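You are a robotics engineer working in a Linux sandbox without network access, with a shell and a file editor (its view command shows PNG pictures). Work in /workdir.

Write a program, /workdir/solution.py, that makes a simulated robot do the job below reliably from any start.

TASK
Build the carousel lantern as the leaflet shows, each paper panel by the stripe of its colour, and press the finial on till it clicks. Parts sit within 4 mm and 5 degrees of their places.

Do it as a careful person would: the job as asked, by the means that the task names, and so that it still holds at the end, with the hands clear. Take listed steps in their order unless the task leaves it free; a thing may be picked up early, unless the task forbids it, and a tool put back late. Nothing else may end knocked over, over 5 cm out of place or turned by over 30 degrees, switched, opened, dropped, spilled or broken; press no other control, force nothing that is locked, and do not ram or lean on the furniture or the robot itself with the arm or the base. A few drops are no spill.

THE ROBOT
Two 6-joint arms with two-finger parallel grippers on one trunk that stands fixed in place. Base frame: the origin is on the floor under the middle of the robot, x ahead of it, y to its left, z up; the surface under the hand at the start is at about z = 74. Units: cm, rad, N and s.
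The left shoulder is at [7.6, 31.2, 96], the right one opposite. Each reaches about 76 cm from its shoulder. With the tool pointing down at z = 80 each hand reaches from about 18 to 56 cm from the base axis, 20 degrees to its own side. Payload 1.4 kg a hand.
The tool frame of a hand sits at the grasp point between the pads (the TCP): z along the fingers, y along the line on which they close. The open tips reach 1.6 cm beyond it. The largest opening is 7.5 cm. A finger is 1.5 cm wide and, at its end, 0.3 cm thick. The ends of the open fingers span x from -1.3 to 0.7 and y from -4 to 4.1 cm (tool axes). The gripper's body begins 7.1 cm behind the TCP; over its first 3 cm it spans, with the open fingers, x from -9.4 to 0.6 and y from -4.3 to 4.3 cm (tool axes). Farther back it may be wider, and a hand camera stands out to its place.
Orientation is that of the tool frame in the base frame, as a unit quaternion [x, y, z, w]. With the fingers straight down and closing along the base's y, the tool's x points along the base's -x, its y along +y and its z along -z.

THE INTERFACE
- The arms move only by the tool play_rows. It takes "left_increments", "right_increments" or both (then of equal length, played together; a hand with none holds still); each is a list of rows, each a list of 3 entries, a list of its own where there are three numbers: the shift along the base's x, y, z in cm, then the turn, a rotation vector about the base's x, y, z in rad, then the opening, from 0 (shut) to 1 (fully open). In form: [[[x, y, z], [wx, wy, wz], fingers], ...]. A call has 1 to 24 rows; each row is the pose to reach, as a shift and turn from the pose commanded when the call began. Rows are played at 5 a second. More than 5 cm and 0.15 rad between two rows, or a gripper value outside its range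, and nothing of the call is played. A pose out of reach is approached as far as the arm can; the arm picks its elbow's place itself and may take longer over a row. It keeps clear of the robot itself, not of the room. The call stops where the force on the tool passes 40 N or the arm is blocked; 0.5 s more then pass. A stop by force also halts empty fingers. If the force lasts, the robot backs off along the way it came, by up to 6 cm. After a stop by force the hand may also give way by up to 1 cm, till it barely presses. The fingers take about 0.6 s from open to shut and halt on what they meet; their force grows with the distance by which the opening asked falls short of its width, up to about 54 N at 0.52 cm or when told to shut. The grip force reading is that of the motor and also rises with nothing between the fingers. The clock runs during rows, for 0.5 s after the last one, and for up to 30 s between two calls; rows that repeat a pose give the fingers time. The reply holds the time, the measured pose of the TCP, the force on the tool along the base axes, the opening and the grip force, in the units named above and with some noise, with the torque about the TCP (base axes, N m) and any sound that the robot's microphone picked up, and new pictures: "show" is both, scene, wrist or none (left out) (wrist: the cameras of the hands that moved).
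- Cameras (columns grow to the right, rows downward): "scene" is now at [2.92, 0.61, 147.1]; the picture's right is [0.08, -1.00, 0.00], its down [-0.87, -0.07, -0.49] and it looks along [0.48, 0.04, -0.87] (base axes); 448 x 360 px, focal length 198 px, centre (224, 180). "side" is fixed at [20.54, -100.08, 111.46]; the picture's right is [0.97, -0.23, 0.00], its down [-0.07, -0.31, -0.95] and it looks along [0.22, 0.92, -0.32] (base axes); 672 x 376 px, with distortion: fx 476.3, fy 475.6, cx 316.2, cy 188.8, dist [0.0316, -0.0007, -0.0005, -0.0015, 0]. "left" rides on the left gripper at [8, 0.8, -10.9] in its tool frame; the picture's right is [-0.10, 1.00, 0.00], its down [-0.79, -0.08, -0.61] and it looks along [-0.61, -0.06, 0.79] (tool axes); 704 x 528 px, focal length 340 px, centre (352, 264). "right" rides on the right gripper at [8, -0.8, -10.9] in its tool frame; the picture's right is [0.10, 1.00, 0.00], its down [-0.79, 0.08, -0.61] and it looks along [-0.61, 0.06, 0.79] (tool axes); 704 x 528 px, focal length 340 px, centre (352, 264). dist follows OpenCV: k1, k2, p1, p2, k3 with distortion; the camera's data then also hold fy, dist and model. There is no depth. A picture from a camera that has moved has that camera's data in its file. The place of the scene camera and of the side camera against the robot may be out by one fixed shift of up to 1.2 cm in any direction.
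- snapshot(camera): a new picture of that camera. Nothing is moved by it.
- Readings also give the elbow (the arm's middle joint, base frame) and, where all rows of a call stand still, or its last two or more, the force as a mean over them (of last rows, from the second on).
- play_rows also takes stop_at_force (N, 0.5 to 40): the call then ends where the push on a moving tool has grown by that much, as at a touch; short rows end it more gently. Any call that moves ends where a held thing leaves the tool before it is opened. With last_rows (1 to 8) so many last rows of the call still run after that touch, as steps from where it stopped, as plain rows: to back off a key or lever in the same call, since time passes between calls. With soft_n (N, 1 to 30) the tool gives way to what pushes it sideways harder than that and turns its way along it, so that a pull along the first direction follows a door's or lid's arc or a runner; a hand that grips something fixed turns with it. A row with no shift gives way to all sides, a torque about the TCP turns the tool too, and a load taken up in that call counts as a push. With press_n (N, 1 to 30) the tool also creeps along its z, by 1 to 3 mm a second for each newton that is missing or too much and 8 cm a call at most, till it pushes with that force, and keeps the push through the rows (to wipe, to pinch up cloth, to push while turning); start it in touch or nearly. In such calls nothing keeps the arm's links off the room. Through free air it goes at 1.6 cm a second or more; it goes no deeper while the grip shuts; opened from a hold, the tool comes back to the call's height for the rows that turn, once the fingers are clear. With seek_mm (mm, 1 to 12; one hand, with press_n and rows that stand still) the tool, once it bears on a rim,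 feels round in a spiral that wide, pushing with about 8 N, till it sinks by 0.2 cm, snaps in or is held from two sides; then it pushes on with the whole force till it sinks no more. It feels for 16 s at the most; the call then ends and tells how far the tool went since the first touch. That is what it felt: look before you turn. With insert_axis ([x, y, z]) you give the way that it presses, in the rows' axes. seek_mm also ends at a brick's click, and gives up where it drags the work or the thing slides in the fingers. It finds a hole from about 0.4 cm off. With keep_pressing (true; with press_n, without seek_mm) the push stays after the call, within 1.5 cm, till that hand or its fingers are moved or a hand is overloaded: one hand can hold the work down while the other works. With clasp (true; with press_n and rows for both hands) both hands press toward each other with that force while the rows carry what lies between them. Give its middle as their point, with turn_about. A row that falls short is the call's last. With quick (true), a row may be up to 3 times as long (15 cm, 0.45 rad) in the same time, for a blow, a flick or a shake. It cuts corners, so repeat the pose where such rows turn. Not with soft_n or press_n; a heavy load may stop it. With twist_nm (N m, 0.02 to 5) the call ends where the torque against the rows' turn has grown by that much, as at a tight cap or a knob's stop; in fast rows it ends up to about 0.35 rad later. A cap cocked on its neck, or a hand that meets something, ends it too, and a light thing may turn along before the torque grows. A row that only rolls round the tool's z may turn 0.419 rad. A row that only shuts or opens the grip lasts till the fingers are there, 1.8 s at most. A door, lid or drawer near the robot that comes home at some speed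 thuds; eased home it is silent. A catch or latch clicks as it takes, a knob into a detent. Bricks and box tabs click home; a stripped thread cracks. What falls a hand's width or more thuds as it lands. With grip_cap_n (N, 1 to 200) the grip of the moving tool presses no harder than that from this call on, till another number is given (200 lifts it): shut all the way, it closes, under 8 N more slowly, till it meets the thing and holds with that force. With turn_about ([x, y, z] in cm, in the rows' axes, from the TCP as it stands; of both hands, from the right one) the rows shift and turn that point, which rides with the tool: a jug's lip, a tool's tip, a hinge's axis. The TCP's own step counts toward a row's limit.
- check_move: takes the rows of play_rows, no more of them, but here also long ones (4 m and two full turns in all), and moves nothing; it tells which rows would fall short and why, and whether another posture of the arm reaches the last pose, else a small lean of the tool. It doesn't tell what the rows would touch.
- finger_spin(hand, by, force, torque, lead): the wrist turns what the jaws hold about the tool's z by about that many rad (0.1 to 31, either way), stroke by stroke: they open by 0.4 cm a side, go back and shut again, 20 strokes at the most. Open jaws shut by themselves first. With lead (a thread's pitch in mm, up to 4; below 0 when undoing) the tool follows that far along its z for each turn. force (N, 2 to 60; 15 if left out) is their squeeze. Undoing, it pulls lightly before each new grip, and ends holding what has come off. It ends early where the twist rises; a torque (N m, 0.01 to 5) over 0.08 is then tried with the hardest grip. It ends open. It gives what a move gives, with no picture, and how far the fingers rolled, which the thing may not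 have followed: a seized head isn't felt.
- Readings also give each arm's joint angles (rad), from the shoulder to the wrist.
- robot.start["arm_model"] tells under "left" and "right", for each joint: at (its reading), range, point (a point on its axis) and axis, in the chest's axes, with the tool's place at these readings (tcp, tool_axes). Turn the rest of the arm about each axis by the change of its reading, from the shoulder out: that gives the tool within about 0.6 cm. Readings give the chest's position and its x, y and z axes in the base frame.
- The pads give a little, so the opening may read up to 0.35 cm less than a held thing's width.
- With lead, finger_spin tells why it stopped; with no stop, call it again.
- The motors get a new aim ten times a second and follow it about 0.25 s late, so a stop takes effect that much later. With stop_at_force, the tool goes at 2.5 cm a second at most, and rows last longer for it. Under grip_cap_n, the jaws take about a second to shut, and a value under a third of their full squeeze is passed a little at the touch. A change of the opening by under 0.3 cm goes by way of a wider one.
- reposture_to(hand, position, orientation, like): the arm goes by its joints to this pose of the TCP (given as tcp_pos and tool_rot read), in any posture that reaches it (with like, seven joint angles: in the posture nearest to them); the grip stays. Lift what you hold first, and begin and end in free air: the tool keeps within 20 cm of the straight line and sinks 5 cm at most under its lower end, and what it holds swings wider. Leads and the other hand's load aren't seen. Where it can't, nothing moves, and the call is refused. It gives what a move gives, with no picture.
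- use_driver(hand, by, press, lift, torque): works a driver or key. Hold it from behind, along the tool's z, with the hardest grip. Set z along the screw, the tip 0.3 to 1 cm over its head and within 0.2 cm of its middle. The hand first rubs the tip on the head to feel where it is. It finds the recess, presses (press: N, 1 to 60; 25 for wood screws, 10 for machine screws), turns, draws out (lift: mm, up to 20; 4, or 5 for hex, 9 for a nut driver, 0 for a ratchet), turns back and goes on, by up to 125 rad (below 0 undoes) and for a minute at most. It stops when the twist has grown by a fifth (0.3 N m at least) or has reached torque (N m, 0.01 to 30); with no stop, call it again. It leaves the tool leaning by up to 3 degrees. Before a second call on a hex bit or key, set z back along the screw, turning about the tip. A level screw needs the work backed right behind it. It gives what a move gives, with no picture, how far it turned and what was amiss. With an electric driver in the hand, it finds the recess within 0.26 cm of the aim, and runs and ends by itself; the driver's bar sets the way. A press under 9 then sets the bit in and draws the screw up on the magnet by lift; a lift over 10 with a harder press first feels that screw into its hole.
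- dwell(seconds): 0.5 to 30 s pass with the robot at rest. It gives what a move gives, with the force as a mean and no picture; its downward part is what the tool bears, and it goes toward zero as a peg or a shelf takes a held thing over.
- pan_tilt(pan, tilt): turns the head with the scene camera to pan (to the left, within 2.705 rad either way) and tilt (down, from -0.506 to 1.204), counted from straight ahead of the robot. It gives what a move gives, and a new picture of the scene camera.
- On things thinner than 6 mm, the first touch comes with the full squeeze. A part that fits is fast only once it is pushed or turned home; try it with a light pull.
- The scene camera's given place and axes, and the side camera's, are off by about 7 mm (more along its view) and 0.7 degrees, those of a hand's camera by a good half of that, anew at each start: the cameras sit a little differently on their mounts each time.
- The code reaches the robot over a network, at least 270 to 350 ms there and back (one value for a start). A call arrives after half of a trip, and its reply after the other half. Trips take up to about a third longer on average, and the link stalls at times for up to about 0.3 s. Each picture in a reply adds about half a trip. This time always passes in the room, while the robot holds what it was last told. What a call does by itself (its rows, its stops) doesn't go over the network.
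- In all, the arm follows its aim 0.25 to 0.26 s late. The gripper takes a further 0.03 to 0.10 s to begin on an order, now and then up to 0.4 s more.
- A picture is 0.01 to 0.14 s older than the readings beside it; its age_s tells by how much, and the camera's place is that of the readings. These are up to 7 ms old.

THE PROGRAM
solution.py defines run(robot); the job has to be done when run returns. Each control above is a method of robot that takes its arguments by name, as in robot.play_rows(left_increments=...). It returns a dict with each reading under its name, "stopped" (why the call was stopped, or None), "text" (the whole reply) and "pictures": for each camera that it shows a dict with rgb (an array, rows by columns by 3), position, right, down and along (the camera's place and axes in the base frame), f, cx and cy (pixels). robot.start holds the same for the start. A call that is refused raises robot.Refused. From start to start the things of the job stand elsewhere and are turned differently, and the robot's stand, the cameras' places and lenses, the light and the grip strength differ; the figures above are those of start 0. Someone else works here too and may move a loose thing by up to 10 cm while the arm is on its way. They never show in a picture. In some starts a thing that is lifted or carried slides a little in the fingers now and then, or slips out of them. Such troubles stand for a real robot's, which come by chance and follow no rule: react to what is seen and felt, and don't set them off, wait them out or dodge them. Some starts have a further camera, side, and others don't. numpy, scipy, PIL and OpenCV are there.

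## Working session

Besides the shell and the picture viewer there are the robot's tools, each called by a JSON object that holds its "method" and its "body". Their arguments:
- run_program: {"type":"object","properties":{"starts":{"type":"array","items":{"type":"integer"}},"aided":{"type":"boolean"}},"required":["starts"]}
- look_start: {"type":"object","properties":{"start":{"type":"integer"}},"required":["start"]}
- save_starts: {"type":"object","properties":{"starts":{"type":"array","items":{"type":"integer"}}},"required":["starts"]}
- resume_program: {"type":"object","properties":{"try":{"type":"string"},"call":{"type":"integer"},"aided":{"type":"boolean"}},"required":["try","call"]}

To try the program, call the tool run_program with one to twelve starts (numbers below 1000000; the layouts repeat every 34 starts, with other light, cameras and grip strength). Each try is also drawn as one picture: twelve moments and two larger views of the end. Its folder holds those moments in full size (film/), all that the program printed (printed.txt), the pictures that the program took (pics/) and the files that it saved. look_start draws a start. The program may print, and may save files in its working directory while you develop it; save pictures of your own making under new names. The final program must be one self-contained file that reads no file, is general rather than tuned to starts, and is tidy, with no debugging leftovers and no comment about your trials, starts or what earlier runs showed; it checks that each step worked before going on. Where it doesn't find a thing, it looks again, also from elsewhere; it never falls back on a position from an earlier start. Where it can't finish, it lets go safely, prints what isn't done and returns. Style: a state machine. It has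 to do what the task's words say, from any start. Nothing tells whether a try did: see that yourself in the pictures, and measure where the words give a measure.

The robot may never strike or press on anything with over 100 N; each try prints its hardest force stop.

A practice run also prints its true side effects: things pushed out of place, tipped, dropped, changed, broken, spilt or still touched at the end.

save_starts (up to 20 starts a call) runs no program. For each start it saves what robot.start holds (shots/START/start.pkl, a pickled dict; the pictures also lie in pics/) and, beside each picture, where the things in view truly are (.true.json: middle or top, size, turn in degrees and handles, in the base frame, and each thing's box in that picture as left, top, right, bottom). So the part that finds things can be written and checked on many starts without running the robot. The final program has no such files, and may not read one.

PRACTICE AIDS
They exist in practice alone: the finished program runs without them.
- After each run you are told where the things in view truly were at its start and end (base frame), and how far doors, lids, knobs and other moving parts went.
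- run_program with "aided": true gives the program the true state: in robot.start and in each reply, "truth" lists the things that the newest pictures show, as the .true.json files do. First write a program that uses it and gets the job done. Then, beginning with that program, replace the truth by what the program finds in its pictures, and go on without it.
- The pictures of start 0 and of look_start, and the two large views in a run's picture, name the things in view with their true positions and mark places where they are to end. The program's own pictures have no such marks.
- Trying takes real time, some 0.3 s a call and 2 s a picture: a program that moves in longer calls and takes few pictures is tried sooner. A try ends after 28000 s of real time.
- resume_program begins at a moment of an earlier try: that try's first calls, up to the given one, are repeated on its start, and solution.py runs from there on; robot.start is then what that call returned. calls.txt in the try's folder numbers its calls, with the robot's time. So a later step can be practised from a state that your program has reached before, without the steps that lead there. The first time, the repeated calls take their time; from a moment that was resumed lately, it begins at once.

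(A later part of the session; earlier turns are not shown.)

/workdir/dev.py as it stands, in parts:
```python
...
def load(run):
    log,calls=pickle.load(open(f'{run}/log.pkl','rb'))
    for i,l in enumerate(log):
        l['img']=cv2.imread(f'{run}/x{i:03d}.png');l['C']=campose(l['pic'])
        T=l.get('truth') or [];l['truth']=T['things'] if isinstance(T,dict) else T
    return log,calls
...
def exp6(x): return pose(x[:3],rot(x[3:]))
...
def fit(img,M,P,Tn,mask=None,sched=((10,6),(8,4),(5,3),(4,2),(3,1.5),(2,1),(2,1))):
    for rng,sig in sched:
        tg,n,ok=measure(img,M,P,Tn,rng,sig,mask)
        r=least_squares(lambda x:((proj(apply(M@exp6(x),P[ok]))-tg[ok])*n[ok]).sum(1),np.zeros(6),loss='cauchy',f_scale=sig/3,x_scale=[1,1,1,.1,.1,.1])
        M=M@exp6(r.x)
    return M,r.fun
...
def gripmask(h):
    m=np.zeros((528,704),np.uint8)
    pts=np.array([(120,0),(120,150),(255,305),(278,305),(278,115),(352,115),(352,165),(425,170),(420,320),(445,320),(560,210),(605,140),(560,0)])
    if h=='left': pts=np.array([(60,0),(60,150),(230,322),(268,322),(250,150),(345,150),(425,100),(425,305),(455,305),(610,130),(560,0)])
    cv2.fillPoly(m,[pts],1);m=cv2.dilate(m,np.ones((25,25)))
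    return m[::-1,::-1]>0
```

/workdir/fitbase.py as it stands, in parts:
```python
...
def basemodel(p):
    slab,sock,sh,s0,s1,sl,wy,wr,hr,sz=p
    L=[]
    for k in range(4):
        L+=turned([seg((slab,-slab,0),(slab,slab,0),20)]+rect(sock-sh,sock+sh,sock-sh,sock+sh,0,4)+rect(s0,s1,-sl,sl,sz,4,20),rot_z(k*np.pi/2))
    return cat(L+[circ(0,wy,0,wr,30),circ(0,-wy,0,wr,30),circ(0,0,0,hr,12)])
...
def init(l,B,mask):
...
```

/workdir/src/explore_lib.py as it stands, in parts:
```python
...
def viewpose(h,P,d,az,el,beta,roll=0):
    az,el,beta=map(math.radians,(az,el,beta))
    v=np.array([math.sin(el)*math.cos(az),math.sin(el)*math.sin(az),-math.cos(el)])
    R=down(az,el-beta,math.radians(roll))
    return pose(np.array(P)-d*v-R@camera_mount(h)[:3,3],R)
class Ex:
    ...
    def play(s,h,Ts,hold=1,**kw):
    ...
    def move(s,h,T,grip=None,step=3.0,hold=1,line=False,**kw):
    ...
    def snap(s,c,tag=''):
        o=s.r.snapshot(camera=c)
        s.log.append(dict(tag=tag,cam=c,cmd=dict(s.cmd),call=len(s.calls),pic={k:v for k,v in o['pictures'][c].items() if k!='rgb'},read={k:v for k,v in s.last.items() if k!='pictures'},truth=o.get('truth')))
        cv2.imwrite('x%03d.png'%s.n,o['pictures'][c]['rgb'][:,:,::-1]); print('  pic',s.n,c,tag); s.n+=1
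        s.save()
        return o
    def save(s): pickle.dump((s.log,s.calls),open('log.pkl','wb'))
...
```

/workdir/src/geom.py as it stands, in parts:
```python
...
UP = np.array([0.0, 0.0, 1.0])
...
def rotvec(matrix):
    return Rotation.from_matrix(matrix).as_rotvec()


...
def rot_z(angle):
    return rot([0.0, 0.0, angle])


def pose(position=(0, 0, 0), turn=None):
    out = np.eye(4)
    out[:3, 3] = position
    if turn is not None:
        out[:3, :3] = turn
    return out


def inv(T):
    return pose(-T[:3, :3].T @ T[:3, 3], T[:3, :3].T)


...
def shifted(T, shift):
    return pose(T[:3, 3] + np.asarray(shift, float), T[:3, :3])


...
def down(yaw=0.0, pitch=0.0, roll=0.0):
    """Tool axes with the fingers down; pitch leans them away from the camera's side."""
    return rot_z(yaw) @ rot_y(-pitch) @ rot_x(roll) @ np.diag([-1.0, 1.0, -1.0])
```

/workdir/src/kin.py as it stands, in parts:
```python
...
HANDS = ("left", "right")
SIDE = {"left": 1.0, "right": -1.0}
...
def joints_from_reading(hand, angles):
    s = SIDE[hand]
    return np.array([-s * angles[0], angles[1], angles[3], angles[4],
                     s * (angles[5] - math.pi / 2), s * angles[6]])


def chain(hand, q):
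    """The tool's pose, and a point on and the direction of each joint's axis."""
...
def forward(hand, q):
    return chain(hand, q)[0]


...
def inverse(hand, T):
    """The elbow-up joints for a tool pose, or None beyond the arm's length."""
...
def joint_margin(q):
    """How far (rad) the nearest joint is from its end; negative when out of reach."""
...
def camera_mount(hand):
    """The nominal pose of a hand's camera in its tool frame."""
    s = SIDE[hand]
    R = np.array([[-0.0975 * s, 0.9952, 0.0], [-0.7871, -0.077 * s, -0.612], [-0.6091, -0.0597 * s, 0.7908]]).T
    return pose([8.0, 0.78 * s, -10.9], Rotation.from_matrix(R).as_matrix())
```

View /workdir/v/a.png

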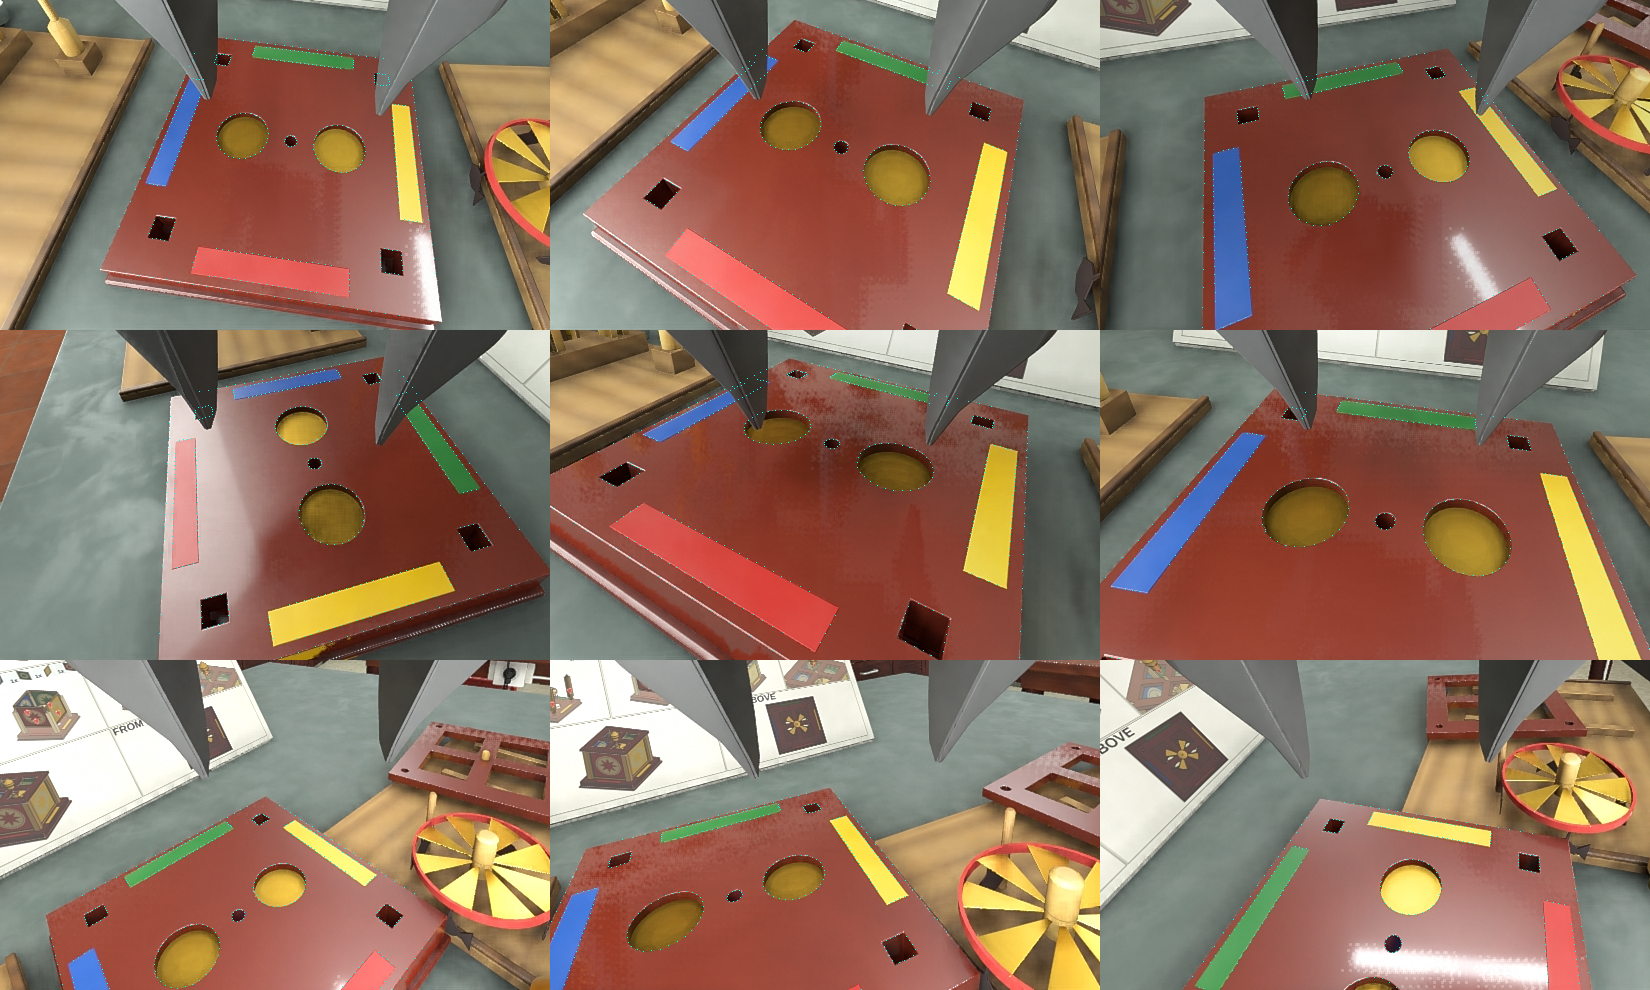

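```bash
cd /workdir; cat > src/ex3.py <<'E'

def run(robot):
    e=Ex(robot)
    t=[t for t in robot.start['truth'] if t['name']=='lantern base'][0] if isinstance(robot.start['truth'],list) else [t for t in robot.start['truth']['things'] if t['name']=='lantern base'][0]
    B=np.r_[t['centre'][:2],76.8]
    rs=np.random.RandomState(1)
    for h in ('right','left'):
        s=SIDE[h]
        n=0
        while n<22:
            d,az,el,b,roll=rs.uniform(22,38),-s*35+rs.uniform(-80,80),rs.uniform(20,65),rs.uniform(12,25),rs.uniform(-20,20)
            T=viewpose(h,B,d,az,el,b,roll)
            C=T@camera_mount(h)
            if joint_margin(inverse(h,T))<0.1 or min(T[2,3],C[2,3])<(86 if h=='right' and max(T[1,3],C[1,3])<B[1]+8 else 96) or C[0,3]>B[0]+8 or C[0,3]<20 or (h=='right' and T[1,3]>B[1]+15): continue
            e.move(h,T); e.snap(h,'cal'); n+=1
        T=viewpose(h,B,30,-s*35,45,18); e.move(h,T); e.snap(h,'cal')
        for ax in range(3):
            for k in [1,2,3,4,5,6,7,8,6,4,2,0,-2,-4,-6,-8,-4,0]:
                e.play(h,[shifted(T,np.eye(3)[ax]*.2*k)],hold=0)
                if k in (4,8,-4,-8,0) and h=='right': e.snap(h,'step')
        e.move(h,pose([30,s*45,100],down(0,.3)))
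    e.save()
E
cat src/geom.py src/kin.py src/explore_lib.py src/ex3.py > solution.py
```

```text
(no output)
```

{"method": "run_program", "body": {"starts": [0,2,10], "aided": true}}

```text
start 0: the program ran to its end; ended at 271 s after 227 calls; force stops 0; side effects: none; picture: runs/005_start0/film.png
truly, at the start (base frame, cm): lantern base middle [43.1, -11.4, 75.4], turned -94.0 degrees; grooved post middle [32.8, 15.5, 83.0], turned -90.0 degrees; grooved post middle [38.6, 15.5, 83.0], turned -90.0 degrees; grooved post middle [44.4, 15.5, 83.0], turned -90.0 degrees; grooved post middle [50.2, 15.5, 83.0], turned -90.0 degrees; green paper panel middle [33.0, 28.0, 81.2], turned -90.0 degrees; red paper panel middle [38.8, 28.0, 81.2], turned -90.0 degrees; blue paper panel middle [44.6, 28.0, 81.2], turned -90.0 degrees; yellow paper panel middle [50.4, 28.0, 81.2], turned -90.0 degrees; tea light middle [55.3, 20.2, 75.3], turned -96.0 degrees; tea light middle [24.0, 23.3, 74.9], turned 148.0 degrees; bamboo spindle middle [50.2, 8.0, 80.4], turned -90.0 degrees; carp carousel middle [41.1, -29.6, 77.6], turned -97.0 degrees; top frame middle [48.9, -48.0, 76.6], turned 105.0 degrees; lotus finial middle [27.7, -20.6, 76.0], turned 179.0 degrees; bamboo board middle [41.5, 19.5, 75.6], turned -90.0 degrees
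truly, at the end (base frame, cm): lantern base middle [43.1, -11.4, 75.4], turned -94.0 degrees; grooved post middle [32.8, 15.5, 83.0], turned -90.0 degrees; grooved post middle [38.6, 15.5, 83.0], turned -90.0 degrees; grooved post middle [44.4, 15.5, 83.0], turned -90.0 degrees; grooved post middle [50.2, 15.5, 83.0], turned -90.0 degrees; green paper panel middle [33.0, 28.0, 81.2], turned -90.0 degrees; red paper panel middle [38.8, 28.0, 81.2], turned -90.0 degrees; blue paper panel middle [44.6, 28.0, 81.2], turned -90.0 degrees; yellow paper panel middle [50.4, 28.0, 81.2], turned -90.0 degrees; tea light middle [55.3, 20.2, 75.3], turned -96.0 degrees; tea light middle [24.0, 23.3, 74.9], turned 148.0 degrees; bamboo spindle middle [50.2, 8.0, 80.4], turned -90.0 degrees; carp carousel middle [41.1, -29.6, 77.6], turned -97.0 degrees; top frame middle [48.9, -48.0, 76.6], turned 105.0 degrees; lotus finial middle [27.7, -20.6, 76.0], turned 179.0 degrees; bamboo board middle [42.6, -42.9, 77.3], turned -86.0 degrees
  -0.16 -1.17] qerr [-7.61 24.25  1.3  -1.82 -1.28  6.77] F [2.1, -5.9, 0.3] t 246.5 op 7.5
left cmd [35.17 -6.8  92.33] err [-0.35 -0.12 -1.35] qerr [-7.61 25.27  7.73 -8.27 -1.28  4.77] F [2.1, -3.3, -1.2] t 247.5 op 7.5
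left cmd [35.17 -6.8  92.53] err [-0.34 -0.12 -1.47] qerr [ -5.61  24.24  14.24 -15.75  -1.28   4.77] F [1.5, -2.7, -1.4] t 248.5 op 7.5
left cmd [35.17 -6.8  92.73] err [-0.41 -0.01 -1.65] qerr [ -5.61  25.15  19.83 -17.25  -1.28   4.77] F [0.2, -1.7, -3.4] t 249.6 op 7.5
left cmd [35.17 -6.8  92.93] err [-0.45  0.05 -1.75] qerr [ -5.61  23.99  26.51 -19.77  -1.28   4.77] F [0.1, -1.3, -3.2] t 250.6 op 7.5
left cmd [35.17 -6.8  93.13] err [-0.39 -0.01 -1.75] qerr [ -5.61  23.78  26.27 -22.32  -1.28   4.77] F [0.5, 0.3, -2.5] t 251.6 op 7.5
left cmd [35.17 -6.8  93.33] err [-0.34 -0.04 -1.68] qerr [ -5.61  24.51  22.12 -20.9   -1.28   4.77] F [-0.5, -0.6, -2.9] t 252.6 op 7.5
left cmd [35.17 -6.8  93.53] err [-0.44  0.1  -1.81] qerr [ -5.61  23.17  28.07 -19.51  -1.28   4.77] F [0.1, 0.1, -3.2] t 253.7 op 7.5
left cmd [35.17 -6.8  93.13] err [-0.45  0.11 -1.41] qerr [-5.61 21.78 14.27 -4.32 -1.28  4.77] F [-0.2, -1.3, -1.7] t 254.7 op 7.5
left cmd [35.17 -6.8  92.73] err [-0.41  0.07 -1.  ] qerr [-5.61 20.15  0.83  8.75 -1.28  4.77] F [2.5, -3.6, -0.1] t 255.7 op 7.5
left cmd [35.17 -6.8  92.33] err [-0.27 -0.12 -0.65] qerr [-5.61 18.27 -7.27  9.73 -1.28  4.77] F [4.2, -6.5, 1.3] t 256.8 op 7.5
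left cmd [35.17 -6.8  91.93] err [-0.26 -0.14 -0.45] qerr [ -5.61  16.17 -10.04  10.6   -1.28   4.77] F [2.7, -5.7, 1.6] t 257.8 op 7.5
left cmd [35.17 -6.8  91.53] err [-0.27 -0.11 -0.4 ] qerr [-5.61 13.83 -8.49 11.38 -1.28  4.77] F [2.6, -5.2, 1.2] t 258.8 op 7.5
left cmd [35.17 -6.8  91.13] err [-0.26 -0.1  -0.24] qerr [-5.61 11.27 -9.61 12.07 -1.28  4.77] F [3.3, -4.4, 2.0] t 259.9 op 7.5
left cmd [35.17 -6.8  90.73] err [-0.25 -0.12 -0.16] qerr [-5.61  8.49 -7.43 10.66 -1.28  4.77] F [2.8, -3.9, 1.6] t 260.9 op 7.5
left cmd [35.17 -6.8  90.33] err [-0.3  -0.05 -0.15] qerr [-5.61  5.49 -3.93 10.17 -1.28  4.77] F [2.9, -3.9, 0.8] t 261.9 op 7.5
left cmd [35.17 -6.8  91.13] err [-0.27 -0.09 -0.91] qerr [ -5.61   9.27  19.39 -20.93  -1.28   4.77] F [-0.1, -0.7, -2.0] t 263.0 op 7.5
left cmd [35.17 -6.8  91.93] err [-0.39  0.11 -1.46] qerr [ -4.61  14.17  29.96 -26.4   -1.28   4.77] F [-1.5, 0.9, -2.4] t 264.0 op 7.5
left cmd [ 30.  45. 100.] err [ 0.45  0.26 -0.09] qerr [ -5.2   12.49  -9.01 -11.65  10.91   8.6 ] F [4.7, 1.6, 3.2] t 270.8 op 7.5

start 2: the program ran to its end; ended at 276 s after 227 calls; force stops 0; side effects: none; picture: runs/005_start2/film.png
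truly, at the start (base frame, cm): lantern base middle [42.4, -2.6, 75.4], turned 87.0 degrees; grooved post middle [33.5, 26.0, 83.0], turned -89.0 degrees; grooved post middle [39.3, 26.1, 83.0], turned -89.0 degrees; grooved post middle [45.1, 26.3, 83.0], turned -89.0 degrees; grooved post middle [50.9, 26.4, 83.0], turned -89.0 degrees; green paper panel middle [33.0, 38.5, 81.2], turned -89.0 degrees; red paper panel middle [38.8, 38.6, 81.2], turned -89.0 degrees; blue paper panel middle [44.6, 38.8, 81.2], turned -89.0 degrees; yellow paper panel middle [50.4, 38.9, 81.2], turned -89.0 degrees; tea light middle [31.8, 16.0, 75.7], turned -178.0 degrees; tea light middle [25.4, 42.4, 74.9], turned 26.0 degrees; bamboo spindle middle [51.0, 18.9, 80.4], turned -89.0 degrees; carp carousel middle [43.3, -23.5, 79.9], turned -87.0 degrees; top frame middle [42.8, -44.0, 76.6], turned 24.0 degrees; lotus finial middle [30.6, -19.7, 76.8], turned -103.0 degrees; bamboo board middle [39.3, -34.2, 77.3], turned -87.0 degrees
truly, at the end (base frame, cm): lantern base middle [42.4, -2.6, 75.4], turned 87.0 degrees; grooved post middle [33.5, 26.0, 83.0], turned -89.0 degrees; grooved post middle [39.3, 26.1, 83.0], turned -89.0 degrees; grooved post middle [45.1, 26.3, 83.0], turned -89.0 degrees; grooved post middle [50.9, 26.4, 83.0], turned -89.0 degrees; green paper panel middle [33.0, 38.5, 81.2], turned -89.0 degrees; red paper panel middle [38.8, 38.6, 81.2], turned -89.0 degrees; blue paper panel middle [44.6, 38.8, 81.2], turned -89.0 degrees; yellow paper panel middle [50.4, 38.9, 81.2], turned -89.0 degrees; tea light middle [31.8, 16.0, 75.7], turned -178.0 degrees; tea light middle [25.4, 42.4, 74.9], turned 26.0 degrees; bamboo spindle middle [51.0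, 18.9, 80.4], turned -89.0 degrees; carp carousel middle [43.3, -23.5, 79.9], turned -87.0 degrees; top frame middle [42.8, -44.0, 76.6], turned 24.0 degrees; lotus finial middle [30.6, -19.7, 76.8], turned -103.0 degrees; bamboo board middle [39.3, -34.2, 77.3], turned -87.0 degrees
33 -0.39  7.82] F [2.1, -4.4, -0.4] t 253.1 op 7.48
left cmd [34.47  2.   92.33] err [-0.02 -0.26 -0.82] qerr [ -4.41  22.21   2.69 -15.01  -0.39   7.82] F [1.8, -2.6, -0.5] t 254.1 op 7.48
left cmd [34.47  2.   92.53] err [-0.09 -0.17 -0.97] qerr [ -4.41  21.93   8.66 -15.7   -0.39   7.82] F [1.3, -1.7, -1.4] t 255.1 op 7.48
left cmd [34.47  2.   92.73] err [-0.21 -0.04 -1.18] qerr [ -4.41  21.59  14.68 -14.39  -0.39   7.82] F [-0.1, -1.2, -2.6] t 256.1 op 7.48
left cmd [34.47  2.   92.93] err [-0.32  0.08 -1.34] qerr [ -4.41  21.2   20.77 -15.09  -0.39   7.82] F [-0.1, -0.3, -2.5] t 257.2 op 7.48
left cmd [34.47  2.   93.13] err [-0.3   0.06 -1.38] qerr [ -2.41  22.75  19.92 -17.79  -0.39   7.82] F [-0.3, -0.1, -3.7] t 258.2 op 7.48
left cmd [34.47  2.   93.33] err [-0.33  0.13 -1.39] qerr [ -2.41  21.25  22.13 -17.49  -0.39   7.82] F [-0.4, -0.3, -4.5] t 259.2 op 7.48
left cmd [34.47  2.   93.53] err [-0.28  0.04 -1.35] qerr [ -2.41  20.69  21.4  -19.2   -0.39   7.82] F [0.5, -0.4, -2.8] t 260.4 op 7.48
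left cmd [34.47  2.   93.13] err [-0.3   0.06 -0.95] qerr [-2.41 17.75  8.92 -2.79 -0.39  7.82] F [1.5, -2.9, -1.7] t 261.4 op 7.48
left cmd [34.47  2.   92.73] err [-0.3   0.06 -0.56] qerr [-2.41 14.59 -3.32 12.61 -0.39  7.82] F [2.2, -3.0, 0.4] t 262.4 op 7.48
left cmd [34.47  2.   92.33] err [-0.2  -0.02 -0.22] qerr [ -2.41  11.21 -10.31  15.99  -0.39   7.82] F [2.8, -4.5, 1.5] t 263.5 op 7.48
left cmd [34.47  2.   91.93] err [-0.22  0.04 -0.15] qerr [-2.41  7.59 -9.06 17.35 -0.39  7.82] F [2.4, -3.9, 1.4] t 264.5 op 7.48
left cmd [34.47  2.   91.53] err [-0.14 -0.07  0.08] qerr [ -2.41   3.75 -12.57  17.7   -0.39   7.82] F [1.8, -4.2, 1.5] t 265.6 op 7.48
left cmd [34.47  2.   91.13] err [-0.17 -0.05  0.18] qerr [ -2.41  -0.31 -10.84  17.04  -0.39   7.82] F [1.6, -1.2, 2.0] t 266.6 op 7.48
left cmd [34.47  2.   90.73] err [-0.15 -0.07  0.34] qerr [-2.41 -4.6  -9.87 16.36 -0.39  7.82] F [0.6, -1.6, 1.8] t 267.6 op 7.48
left cmd [34.47  2.   90.33] err [-0.04 -0.17  0.63] qerr [ -2.41  -7.11 -15.66  17.66  -0.39   7.82] F [1.6, -2.0, 2.6] t 268.6 op 7.48
left cmd [34.47  2.   91.13] err [-0.07 -0.15 -0.22] qerr [ -2.41  -0.31  10.16 -14.96  -0.39   7.82] F [-0.6, 1.0, -0.9] t 269.6 op 7.48
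left cmd [34.47  2.   91.93] err [-0.28  0.09 -0.9 ] qerr [ -2.41   7.59  23.94 -20.65  -0.39   7.82] F [-1.6, 1.2, -2.6] t 270.6 op 7.48
left cmd [ 30.  45. 100.] err [-0.02  0.08 -0.81] qerr [-3.2  19.49  9.99 -9.65 11.91 13.6 ] F [0.6, -0.2, -3.9] t 275.4 op 7.48

start 10: the program ran to its end; ended at 296 s after 227 calls; force stops 0; side effects: none; picture: runs/005_start10/film.png
truly, at the start (base frame, cm): lantern base middle [48.5, -10.3, 75.4], turned -88.0 degrees; grooved post middle [37.8, 15.5, 83.0], turned -90.0 degrees; grooved post middle [43.6, 15.5, 83.0], turned -90.0 degrees; grooved post middle [49.4, 15.5, 83.0], turned -90.0 degrees; grooved post middle [55.2, 15.5, 83.0], turned -90.0 degrees; green paper panel middle [38.0, 28.0, 81.2], turned -90.0 degrees; red paper panel middle [43.8, 28.0, 81.2], turned -90.0 degrees; blue paper panel middle [49.6, 28.0, 81.2], turned -90.0 degrees; yellow paper panel middle [55.4, 28.0, 81.2], turned -90.0 degrees; tea light middle [30.3, -14.7, 74.9], turned 60.0 degrees; tea light middle [37.5, 41.3, 74.9], turned 47.0 degrees; bamboo spindle middle [55.2, 8.0, 80.4], turned -90.0 degrees; carp carousel middle [47.7, -32.6, 79.9], turned -91.0 degrees; top frame middle [44.4, -53.6, 76.6], turned 149.0 degrees; lotus finial middle [32.6, -22.5, 76.0], turned -114.0 degrees; bamboo board middle [46.5, 19.5, 75.6], turned -90.0 degrees
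truly, at the end (base frame, cm): lantern base middle [48.5, -10.3, 75.4], turned -88.0 degrees; grooved post middle [37.8, 15.5, 83.0], turned -90.0 degrees; grooved post middle [43.6, 15.5, 83.0], turned -90.0 degrees; grooved post middle [49.4, 15.5, 83.0], turned -90.0 degrees; grooved post middle [55.2, 15.5, 83.0], turned -90.0 degrees; green paper panel middle [38.0, 28.0, 81.2], turned -90.0 degrees; red paper panel middle [43.8, 28.0, 81.2], turned -90.0 degrees; blue paper panel middle [49.6, 28.0, 81.2], turned -90.0 degrees; yellow paper panel middle [55.4, 28.0, 81.2], turned -90.0 degrees; tea light middle [30.3, -14.7, 74.9], turned 60.0 degrees; tea light middle [37.5, 41.3, 74.9], turned 47.0 degrees; bamboo spindle middle [55.2, 8.0, 80.4], turned -90.0 degrees; carp carousel middle [47.7, -32.6, 79.9], turned -91.0 degrees; top frame middle [44.4, -53.6, 76.6], turned 149.0 degrees; lotus finial middle [32.6, -22.5, 76.0], turned -114.0 degrees; bamboo board middle [43.0, -43.0, 77.3], turned -91.0 degrees
.88 -0.58 10.35] F [3.3, -5.2, 0.4] t 270.3 op 7.51
left cmd [40.57 -5.7  92.33] err [-0.47 -0.11 -1.51] qerr [-7.61 28.31  3.49  1.29 -0.58 10.35] F [1.1, -3.1, -0.9] t 271.3 op 7.51
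left cmd [40.57 -5.7  92.53] err [-0.47 -0.11 -1.69] qerr [-7.61 28.81 10.62 -6.34 -0.58 10.35] F [0.4, -2.9, -2.5] t 272.4 op 7.51
left cmd [40.57 -5.7  92.73] err [-0.41 -0.14 -1.71] qerr [ -7.61  29.24  12.86 -11.01  -0.58  10.35] F [-0.1, 0.0, -3.2] t 273.6 op 7.51
left cmd [40.57 -5.7  92.93] err [-0.43 -0.07 -1.92] qerr [ -7.61  29.61  18.2  -14.71  -0.58  10.35] F [-1.0, -0.1, -3.3] t 274.7 op 7.51
left cmd [40.57 -5.7  93.13] err [-0.38 -0.13 -1.8 ] qerr [ -7.61  29.91  15.65 -13.46  -0.58  10.35] F [-2.2, 0.8, -3.3] t 275.9 op 7.51
left cmd [40.57 -5.7  93.33] err [-0.42 -0.06 -1.95] qerr [ -5.61  28.13  21.22 -14.25  -0.58  10.35] F [-0.2, -0.8, -2.6] t 277.0 op 7.51
left cmd [40.57 -5.7  93.53] err [-0.36 -0.16 -1.76] qerr [ -5.61  28.29  14.89 -14.09  -0.58  10.35] F [-1.5, -0.3, -4.1] t 278.1 op 7.51
left cmd [40.57 -5.7  93.13] err [-0.37 -0.1  -1.35] qerr [-5.61 27.91 -0.35  5.54 -0.58 10.35] F [2.6, -5.4, 0.1] t 279.1 op 7.51
left cmd [40.57 -5.7  92.73] err [-0.38 -0.08 -1.03] qerr [ -5.61  27.24 -11.14  16.99  -0.58  10.35] F [5.1, -6.3, 1.0] t 280.3 op 7.51
left cmd [40.57 -5.7  92.33] err [-0.36 -0.11 -0.89] qerr [ -5.61  26.31 -15.51  20.29  -0.58  10.35] F [5.2, -7.2, 1.4] t 281.4 op 7.51
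left cmd [40.57 -5.7  91.93] err [-0.34 -0.13 -0.7 ] qerr [ -5.61  25.11 -20.45  23.44  -0.58  10.35] F [5.8, -6.7, 2.1] t 282.5 op 7.51
left cmd [40.57 -5.7  91.53] err [-0.38 -0.06 -0.79] qerr [ -5.61  23.65 -14.99  20.44  -0.58  10.35] F [4.9, -6.8, 1.4] t 283.6 op 7.51
left cmd [40.57 -5.7  91.13] err [-0.35 -0.1  -0.64] qerr [ -5.61  21.94 -18.15  21.3   -0.58  10.35] F [4.7, -5.3, 1.2] t 284.7 op 7.51
left cmd [40.57 -5.7  90.73] err [-0.35 -0.05 -0.58] qerr [ -5.61  18.99 -14.92  22.03  -0.58  10.35] F [4.7, -6.3, 1.2] t 285.8 op 7.51
left cmd [40.57 -5.7  90.33] err [-0.33 -0.11 -0.41] qerr [ -5.61  16.79 -18.33  22.63  -0.58  10.35] F [4.2, -5.5, 1.0] t 286.9 op 7.51
left cmd [40.57 -5.7  91.13] err [-0.29 -0.14 -1.17] qerr [-5.61 20.94  6.85 -7.7  -0.58  8.35] F [-0.3, -0.6, -2.1] t 288.0 op 7.51
left cmd [40.57 -5.7  91.93] err [-0.27 -0.12 -1.53] qerr [ -3.61  24.11  14.55 -16.56  -0.58   8.35] F [-1.4, 0.6, -3.2] t 289.2 op 7.51
left cmd [ 30.  45. 100.] err [0.52 0.14 0.06] qerr [-10.2   11.49 -12.01  -9.65  10.91  12.6 ] F [4.0, 1.4, 2.3] t 295.9 op 7.51
```

```bash
ls /workdir/runs
```

```text
003_start0
004_start0
005_start0
005_start10
005_start2
```

```bash
cd /workdir; cat > fitarm.py <<'E'
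exec(open('fitbase.py').read().split("if __name__")[0])
pb=np.array([9.59,7,.63,7.7,9.1,4.5,3.6,1.9,.43,.05])
out={}
for s in (0,2,10):
    log,calls=load(f'runs/005_start{s}');D=[]
    t=[t for t in json.load(open(f'shots/{s}/pics/000_scene.true.json'))['things'] if t['name']=='lantern base'][0]
    B=pose(np.r_[t['centre'][:2],76.8],rot_z(math.radians(t['yaw']+90)))
    for l in log:
        mask=gripmask(l['cam']);img=l['img'].astype('f');M,r=fit(img,init(l,B,mask),*basemodel(pb),mask)
        h=l['cam'];q=inverse(h,l['C']@inv(camera_mount(h)))
        D.append(dict(h=h,tag=l['tag'],M=M,n=len(r),res=np.median(abs(r)),inl=(abs(r)<.5).mean(),q=q,qc=inverse(h,l['cmd'][h]),B=B,qr=joints_from_reading(h,l['read'][h+'_joint angles'])))
    out[s]=D
    print(s,[ '%.2f'%d['inl'] for d in D])
pickle.dump(out,open('arm1.pkl','wb'))
E
time python3 fitarm.py
cat > fitarm2.py <<'E'
exec(open('dev.py').read())
out=pickle.load(open('arm1.pkl','rb'))
def grav(h,q):
    T,P,A=chain(h,q)
    ms=[(1.5,(P[1]+P[2])/2,1),(1.0,(P[2]+P[3])/2,2),(.45,(P[3]+P[4])/2,3),(.4,P[4]-2*A[5],4),(.8,P[4]-7*A[5],5)]
    return np.array([sum(m*9.81*np.cross(c-P[j],-UP)@A[j]/100 for m,c,k in ms if k>=j) for j in range(6)])
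def model(h,d,x,mode):
    q=d['q']+x[:6]
    if 'g' in mode: q=q+np.r_[0,x[12:15],x[15],0]*d['g']
    if 'b' in mode: q=q+x[19:25]*np.tanh((d['q']-d['qc'])/.005)
    if 'k' in mode: q=q+x[25:31]*(d['q']-d['qm'])
    return inv(forward(h,q)@camera_mount(h)@exp6(x[6:12]))@d['B']@exp6(np.r_[x[16:18],0,0,0,x[18]])
for s,D in out.items():
  for h in HANDS:
    E=[d for d in D if d['h']==h and d['inl']>.6]
    for d in E: d['g']=grav(h,d['q']);d['qm']=np.mean([e['q'] for e in E],0)
    for mode in ('','g','gb','gk','gbk'):
        def res(x):
            r=[]
            for d in E:
                e=inv(model(h,d,x,mode))@d['M'];r.append(np.r_[e[:3,3]/.1,rotvec(e[:3,:3])/.004])
            return np.r_[np.ravel(r),x/np.r_[[.1]*6,[.4]*3,[.008]*3,[.1]*4,.05,.05,.008,[.02]*6,[.05]*6]]
        r=least_squares(res,np.zeros(31));e=r.fun[:-31].reshape(-1,6)
        print(s,h,mode.ljust(3),len(E),'rms mm',e[:,:3].std(0).round(2),'deg',np.degrees(e[:,3:].std(0)*.004).round(2),end=' ')
        if mode=='g': print('off',np.degrees(r.x[:6]).round(1),'g',r.x[12:16]*1e3,'mount',r.x[6:9].round(2),np.degrees(r.x[9:12]).round(1),end='')
        if mode=='gbk': print('b',(r.x[19:25]*1e3).round(1),'k',r.x[25:31].round(3),end='')
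        print()
E
python3 fitarm2.py
```

```text
0 ['0.95', '0.92', '0.95', '0.96', '0.94', '0.91', '0.94', '0.90', '0.93', '0.92', '0.94', '0.98', '0.49', '0.96', '0.88', '0.90', '0.95', '0.90', '0.93', '0.94', '0.93', '0.91', '0.95', '0.96', '0.98', '0.96', '0.97', '0.96', '0.98', '0.97', '0.96', '0.96', '0.96', '0.98', '0.97', '0.96', '0.97', '0.95', '0.97', '0.98', '0.95', '0.95', '0.97', '0.97', '0.96', '0.96', '0.96', '0.92', '0.97', '0.91', '0.95', '0.98', '0.96', '0.94', '0.95', '0.92', '0.95', '0.96', '0.93', '0.96', '0.92', '0.91', '0.91', '0.96', '0.96', '0.97', '0.93', '0.94', '0.92', '0.93']
2 ['0.95', '0.90', '0.93', '0.90', '0.94', '0.89', '0.91', '0.92', '0.93', '0.88', '0.95', '0.96', '0.65', '0.95', '0.86', '0.57', '0.89', '0.82', '0.94', '0.95', '0.92', '0.88', '0.93', '0.91', '0.92', '0.91', '0.93', '0.91', '0.90', '0.92', '0.93', '0.93', '0.93', '0.93', '0.88', '0.95', '0.91', '0.94', '0.93', '0.92', '0.92', '0.93', '0.90', '0.90', '0.92', '0.92', '0.96', '0.91', '0.87', '0.90', '0.87', '0.96', '0.87', '0.92', '0.92', '0.89', '0.92', '0.93', '0.96', '0.95', '0.96', '0.94', '0.96', '0.93', '0.87', '0.92', '0.94', '0.91', '0.95', '0.93']
10 ['0.90', '0.88', '0.88', '0.89', '0.88', '0.85', '0.87', '0.92', '0.49', '0.85', '0.91', '0.95', '0.91', '0.84', '0.71', '0.86', '0.82', '0.92', '0.90', '0.40', '0.91', '0.55', '0.94', '0.95', '0.95', '0.94', '0.95', '0.94', '0.96', '0.97', '0.94', '0.93', '0.94', '0.93', '0.95', '0.93', '0.93', '0.96', '0.96', '0.94', '0.96', '0.94', '0.93', '0.95', '0.94', '0.93', '0.93', '0.93', '0.97', '0.96', '0.96', '0.95', '0.96', '0.96', '0.92', '0.94', '0.95', '0.96', '0.91', '0.94', '0.95', '0.95', '0.94', '0.91', '0.95', '0.93', '0.93', '0.90', '0.95', '0.92']
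0 left     23 rms mm [1.02 0.85 0.75] deg [0.14 0.09 0.12] 
0 left g   23 rms mm [0.9  0.78 0.68] deg [0.08 0.07 0.13] off [-1.  -0.9  1.1 -0.7  1.9  1.6] g [ 0.943 -1.535  7.39  25.464] mount [-0.01  0.08  0.21] [-0.2 -0.  -0. ]
0 left gb  23 rms mm [0.51 0.43 0.54] deg [0.05 0.05 0.09] 
0 left gk  23 rms mm [0.9  0.8  0.65] deg [0.08 0.06 0.12] 
0 left gbk 23 rms mm [0.5  0.44 0.53] deg [0.05 0.05 0.08] b [4.  1.3 0.7 0.5 2.1 1.4] k [-0.01   0.001 -0.003 -0.003  0.004 -0.001]
0 right     46 rms mm [1.66 1.53 2.18] deg [0.16 0.12 0.14] 
0 right g   46 rms mm [1.3  1.75 0.94] deg [0.23 0.27 0.12] off [-1.3  3.5 -3.3  5.8 -0.3 -2.2] g [-3.131  1.294  1.099  8.47 ] mount [-0.15 -0.18 -0.46] [-0.1 -0.5 -0.3]
0 right gb  46 rms mm [1.07 1.21 0.81] deg [0.22 0.26 0.08] 
0 right gk  46 rms mm [1.27 1.29 0.94] deg [0.24 0.22 0.16] 
0 right gbk 46 rms mm [1.08 0.9  0.85] deg [0.22 0.22 0.13] b [4.3 1.2 0.2 0.3 1.3 1. ] k [-0.019 -0.045  0.015  0.006  0.025 -0.002]
2 left     23 rms mm [0.77 0.97 0.87] deg [0.16 0.11 0.16] 
2 left g   23 rms mm [0.74 0.93 0.87] deg [0.11 0.08 0.17] off [ 0.4  0.5 -1.1  0.8 -1.2 -5.8] g [ 0.201  3.195 -0.397 17.843] mount [0.25 0.21 0.03] [-0.3  0.1  0.1]
2 left gb  23 rms mm [0.38 0.4  0.73] deg [0.11 0.08 0.11] 
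2 left gk  23 rms mm [0.71 0.82 0.85] deg [0.1  0.08 0.15] 
2 left gbk 23 rms mm [0.34 0.37 0.72] deg [0.09 0.08 0.1 ] b [4.4 1.7 0.5 0.2 1.2 1.7] k [-0.007 -0.021  0.006  0.009  0.01  -0.002]
2 right     46 rms mm [0.79 1.13 1.89] deg [0.19 0.82 0.13] 
2 right g   46 rms mm [1.   1.11 1.84] deg [0.18 0.79 0.13] off [-0.7  0.4 -0.4  0.5  1.  -1.3] g [ -0.57    2.826 -13.31    1.068] mount [-0.12  0.03 -1.08] [-0.   0.2  0.2]
2 right gb  46 rms mm [0.71 0.58 1.78] deg [0.18 0.79 0.07] 
2 right gk  46 rms mm [0.96 1.08 1.79] deg [0.18 0.79 0.13] 
2 right gbk 46 rms mm [0.71 0.55 1.75] deg [0.18 0.79 0.08] b [4.4 1.  0.3 0.6 1.4 0.9] k [-0.005 -0.011  0.012  0.009 -0.001  0.   ]
10 left     23 rms mm [0.75 0.93 0.74] deg [0.1  0.11 0.11] 
10 left g   23 rms mm [0.79 0.86 0.71] deg [0.08 0.08 0.11] off [ 1.5  0.1 -0.4  0.9 -3.8 -2.1] g [-0.081  2.751  0.196 16.579] mount [-0.18  0.18  0.82] [-0.4 -0.2 -0.1]
10 left gb  23 rms mm [0.37 0.41 0.52] deg [0.06 0.06 0.06] 
10 left gk  23 rms mm [0.79 0.81 0.74] deg [0.08 0.07 0.11] 
10 left gbk 23 rms mm [0.36 0.38 0.53] deg [0.06 0.06 0.06] b [3.4 1.4 0.3 0.1 1.  0.7] k [-0.011 -0.01  -0.005 -0.005 -0.002 -0.003]
10 right     44 rms mm [0.85 2.99 2.64] deg [0.35 0.15 0.14] 
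10 right g   44 rms mm [0.87 2.95 2.52] deg [0.34 0.13 0.13] off [-0.5  0.3 -0.9  0.5  0.4  2.4] g [-0.938  4.465 -9.028 15.081] mount [0.04 0.16 0.32] [0.3 0.3 0.2]
10 right gb  44 rms mm [0.74 2.61 2.48] deg [0.33 0.13 0.12] 
10 right gk  44 rms mm [0.75 2.68 2.48] deg [0.31 0.13 0.13] 
10 right gbk 44 rms mm [0.66 2.47 2.41] deg [0.31 0.13 0.11] b [4.3 1.3 0.  0.3 1.5 1.2] k [-0.002 -0.082  0.014  0.009  0.105 -0.   ]
real	0m42.534s
user	0m41.867s
sys	0m0.544s
```

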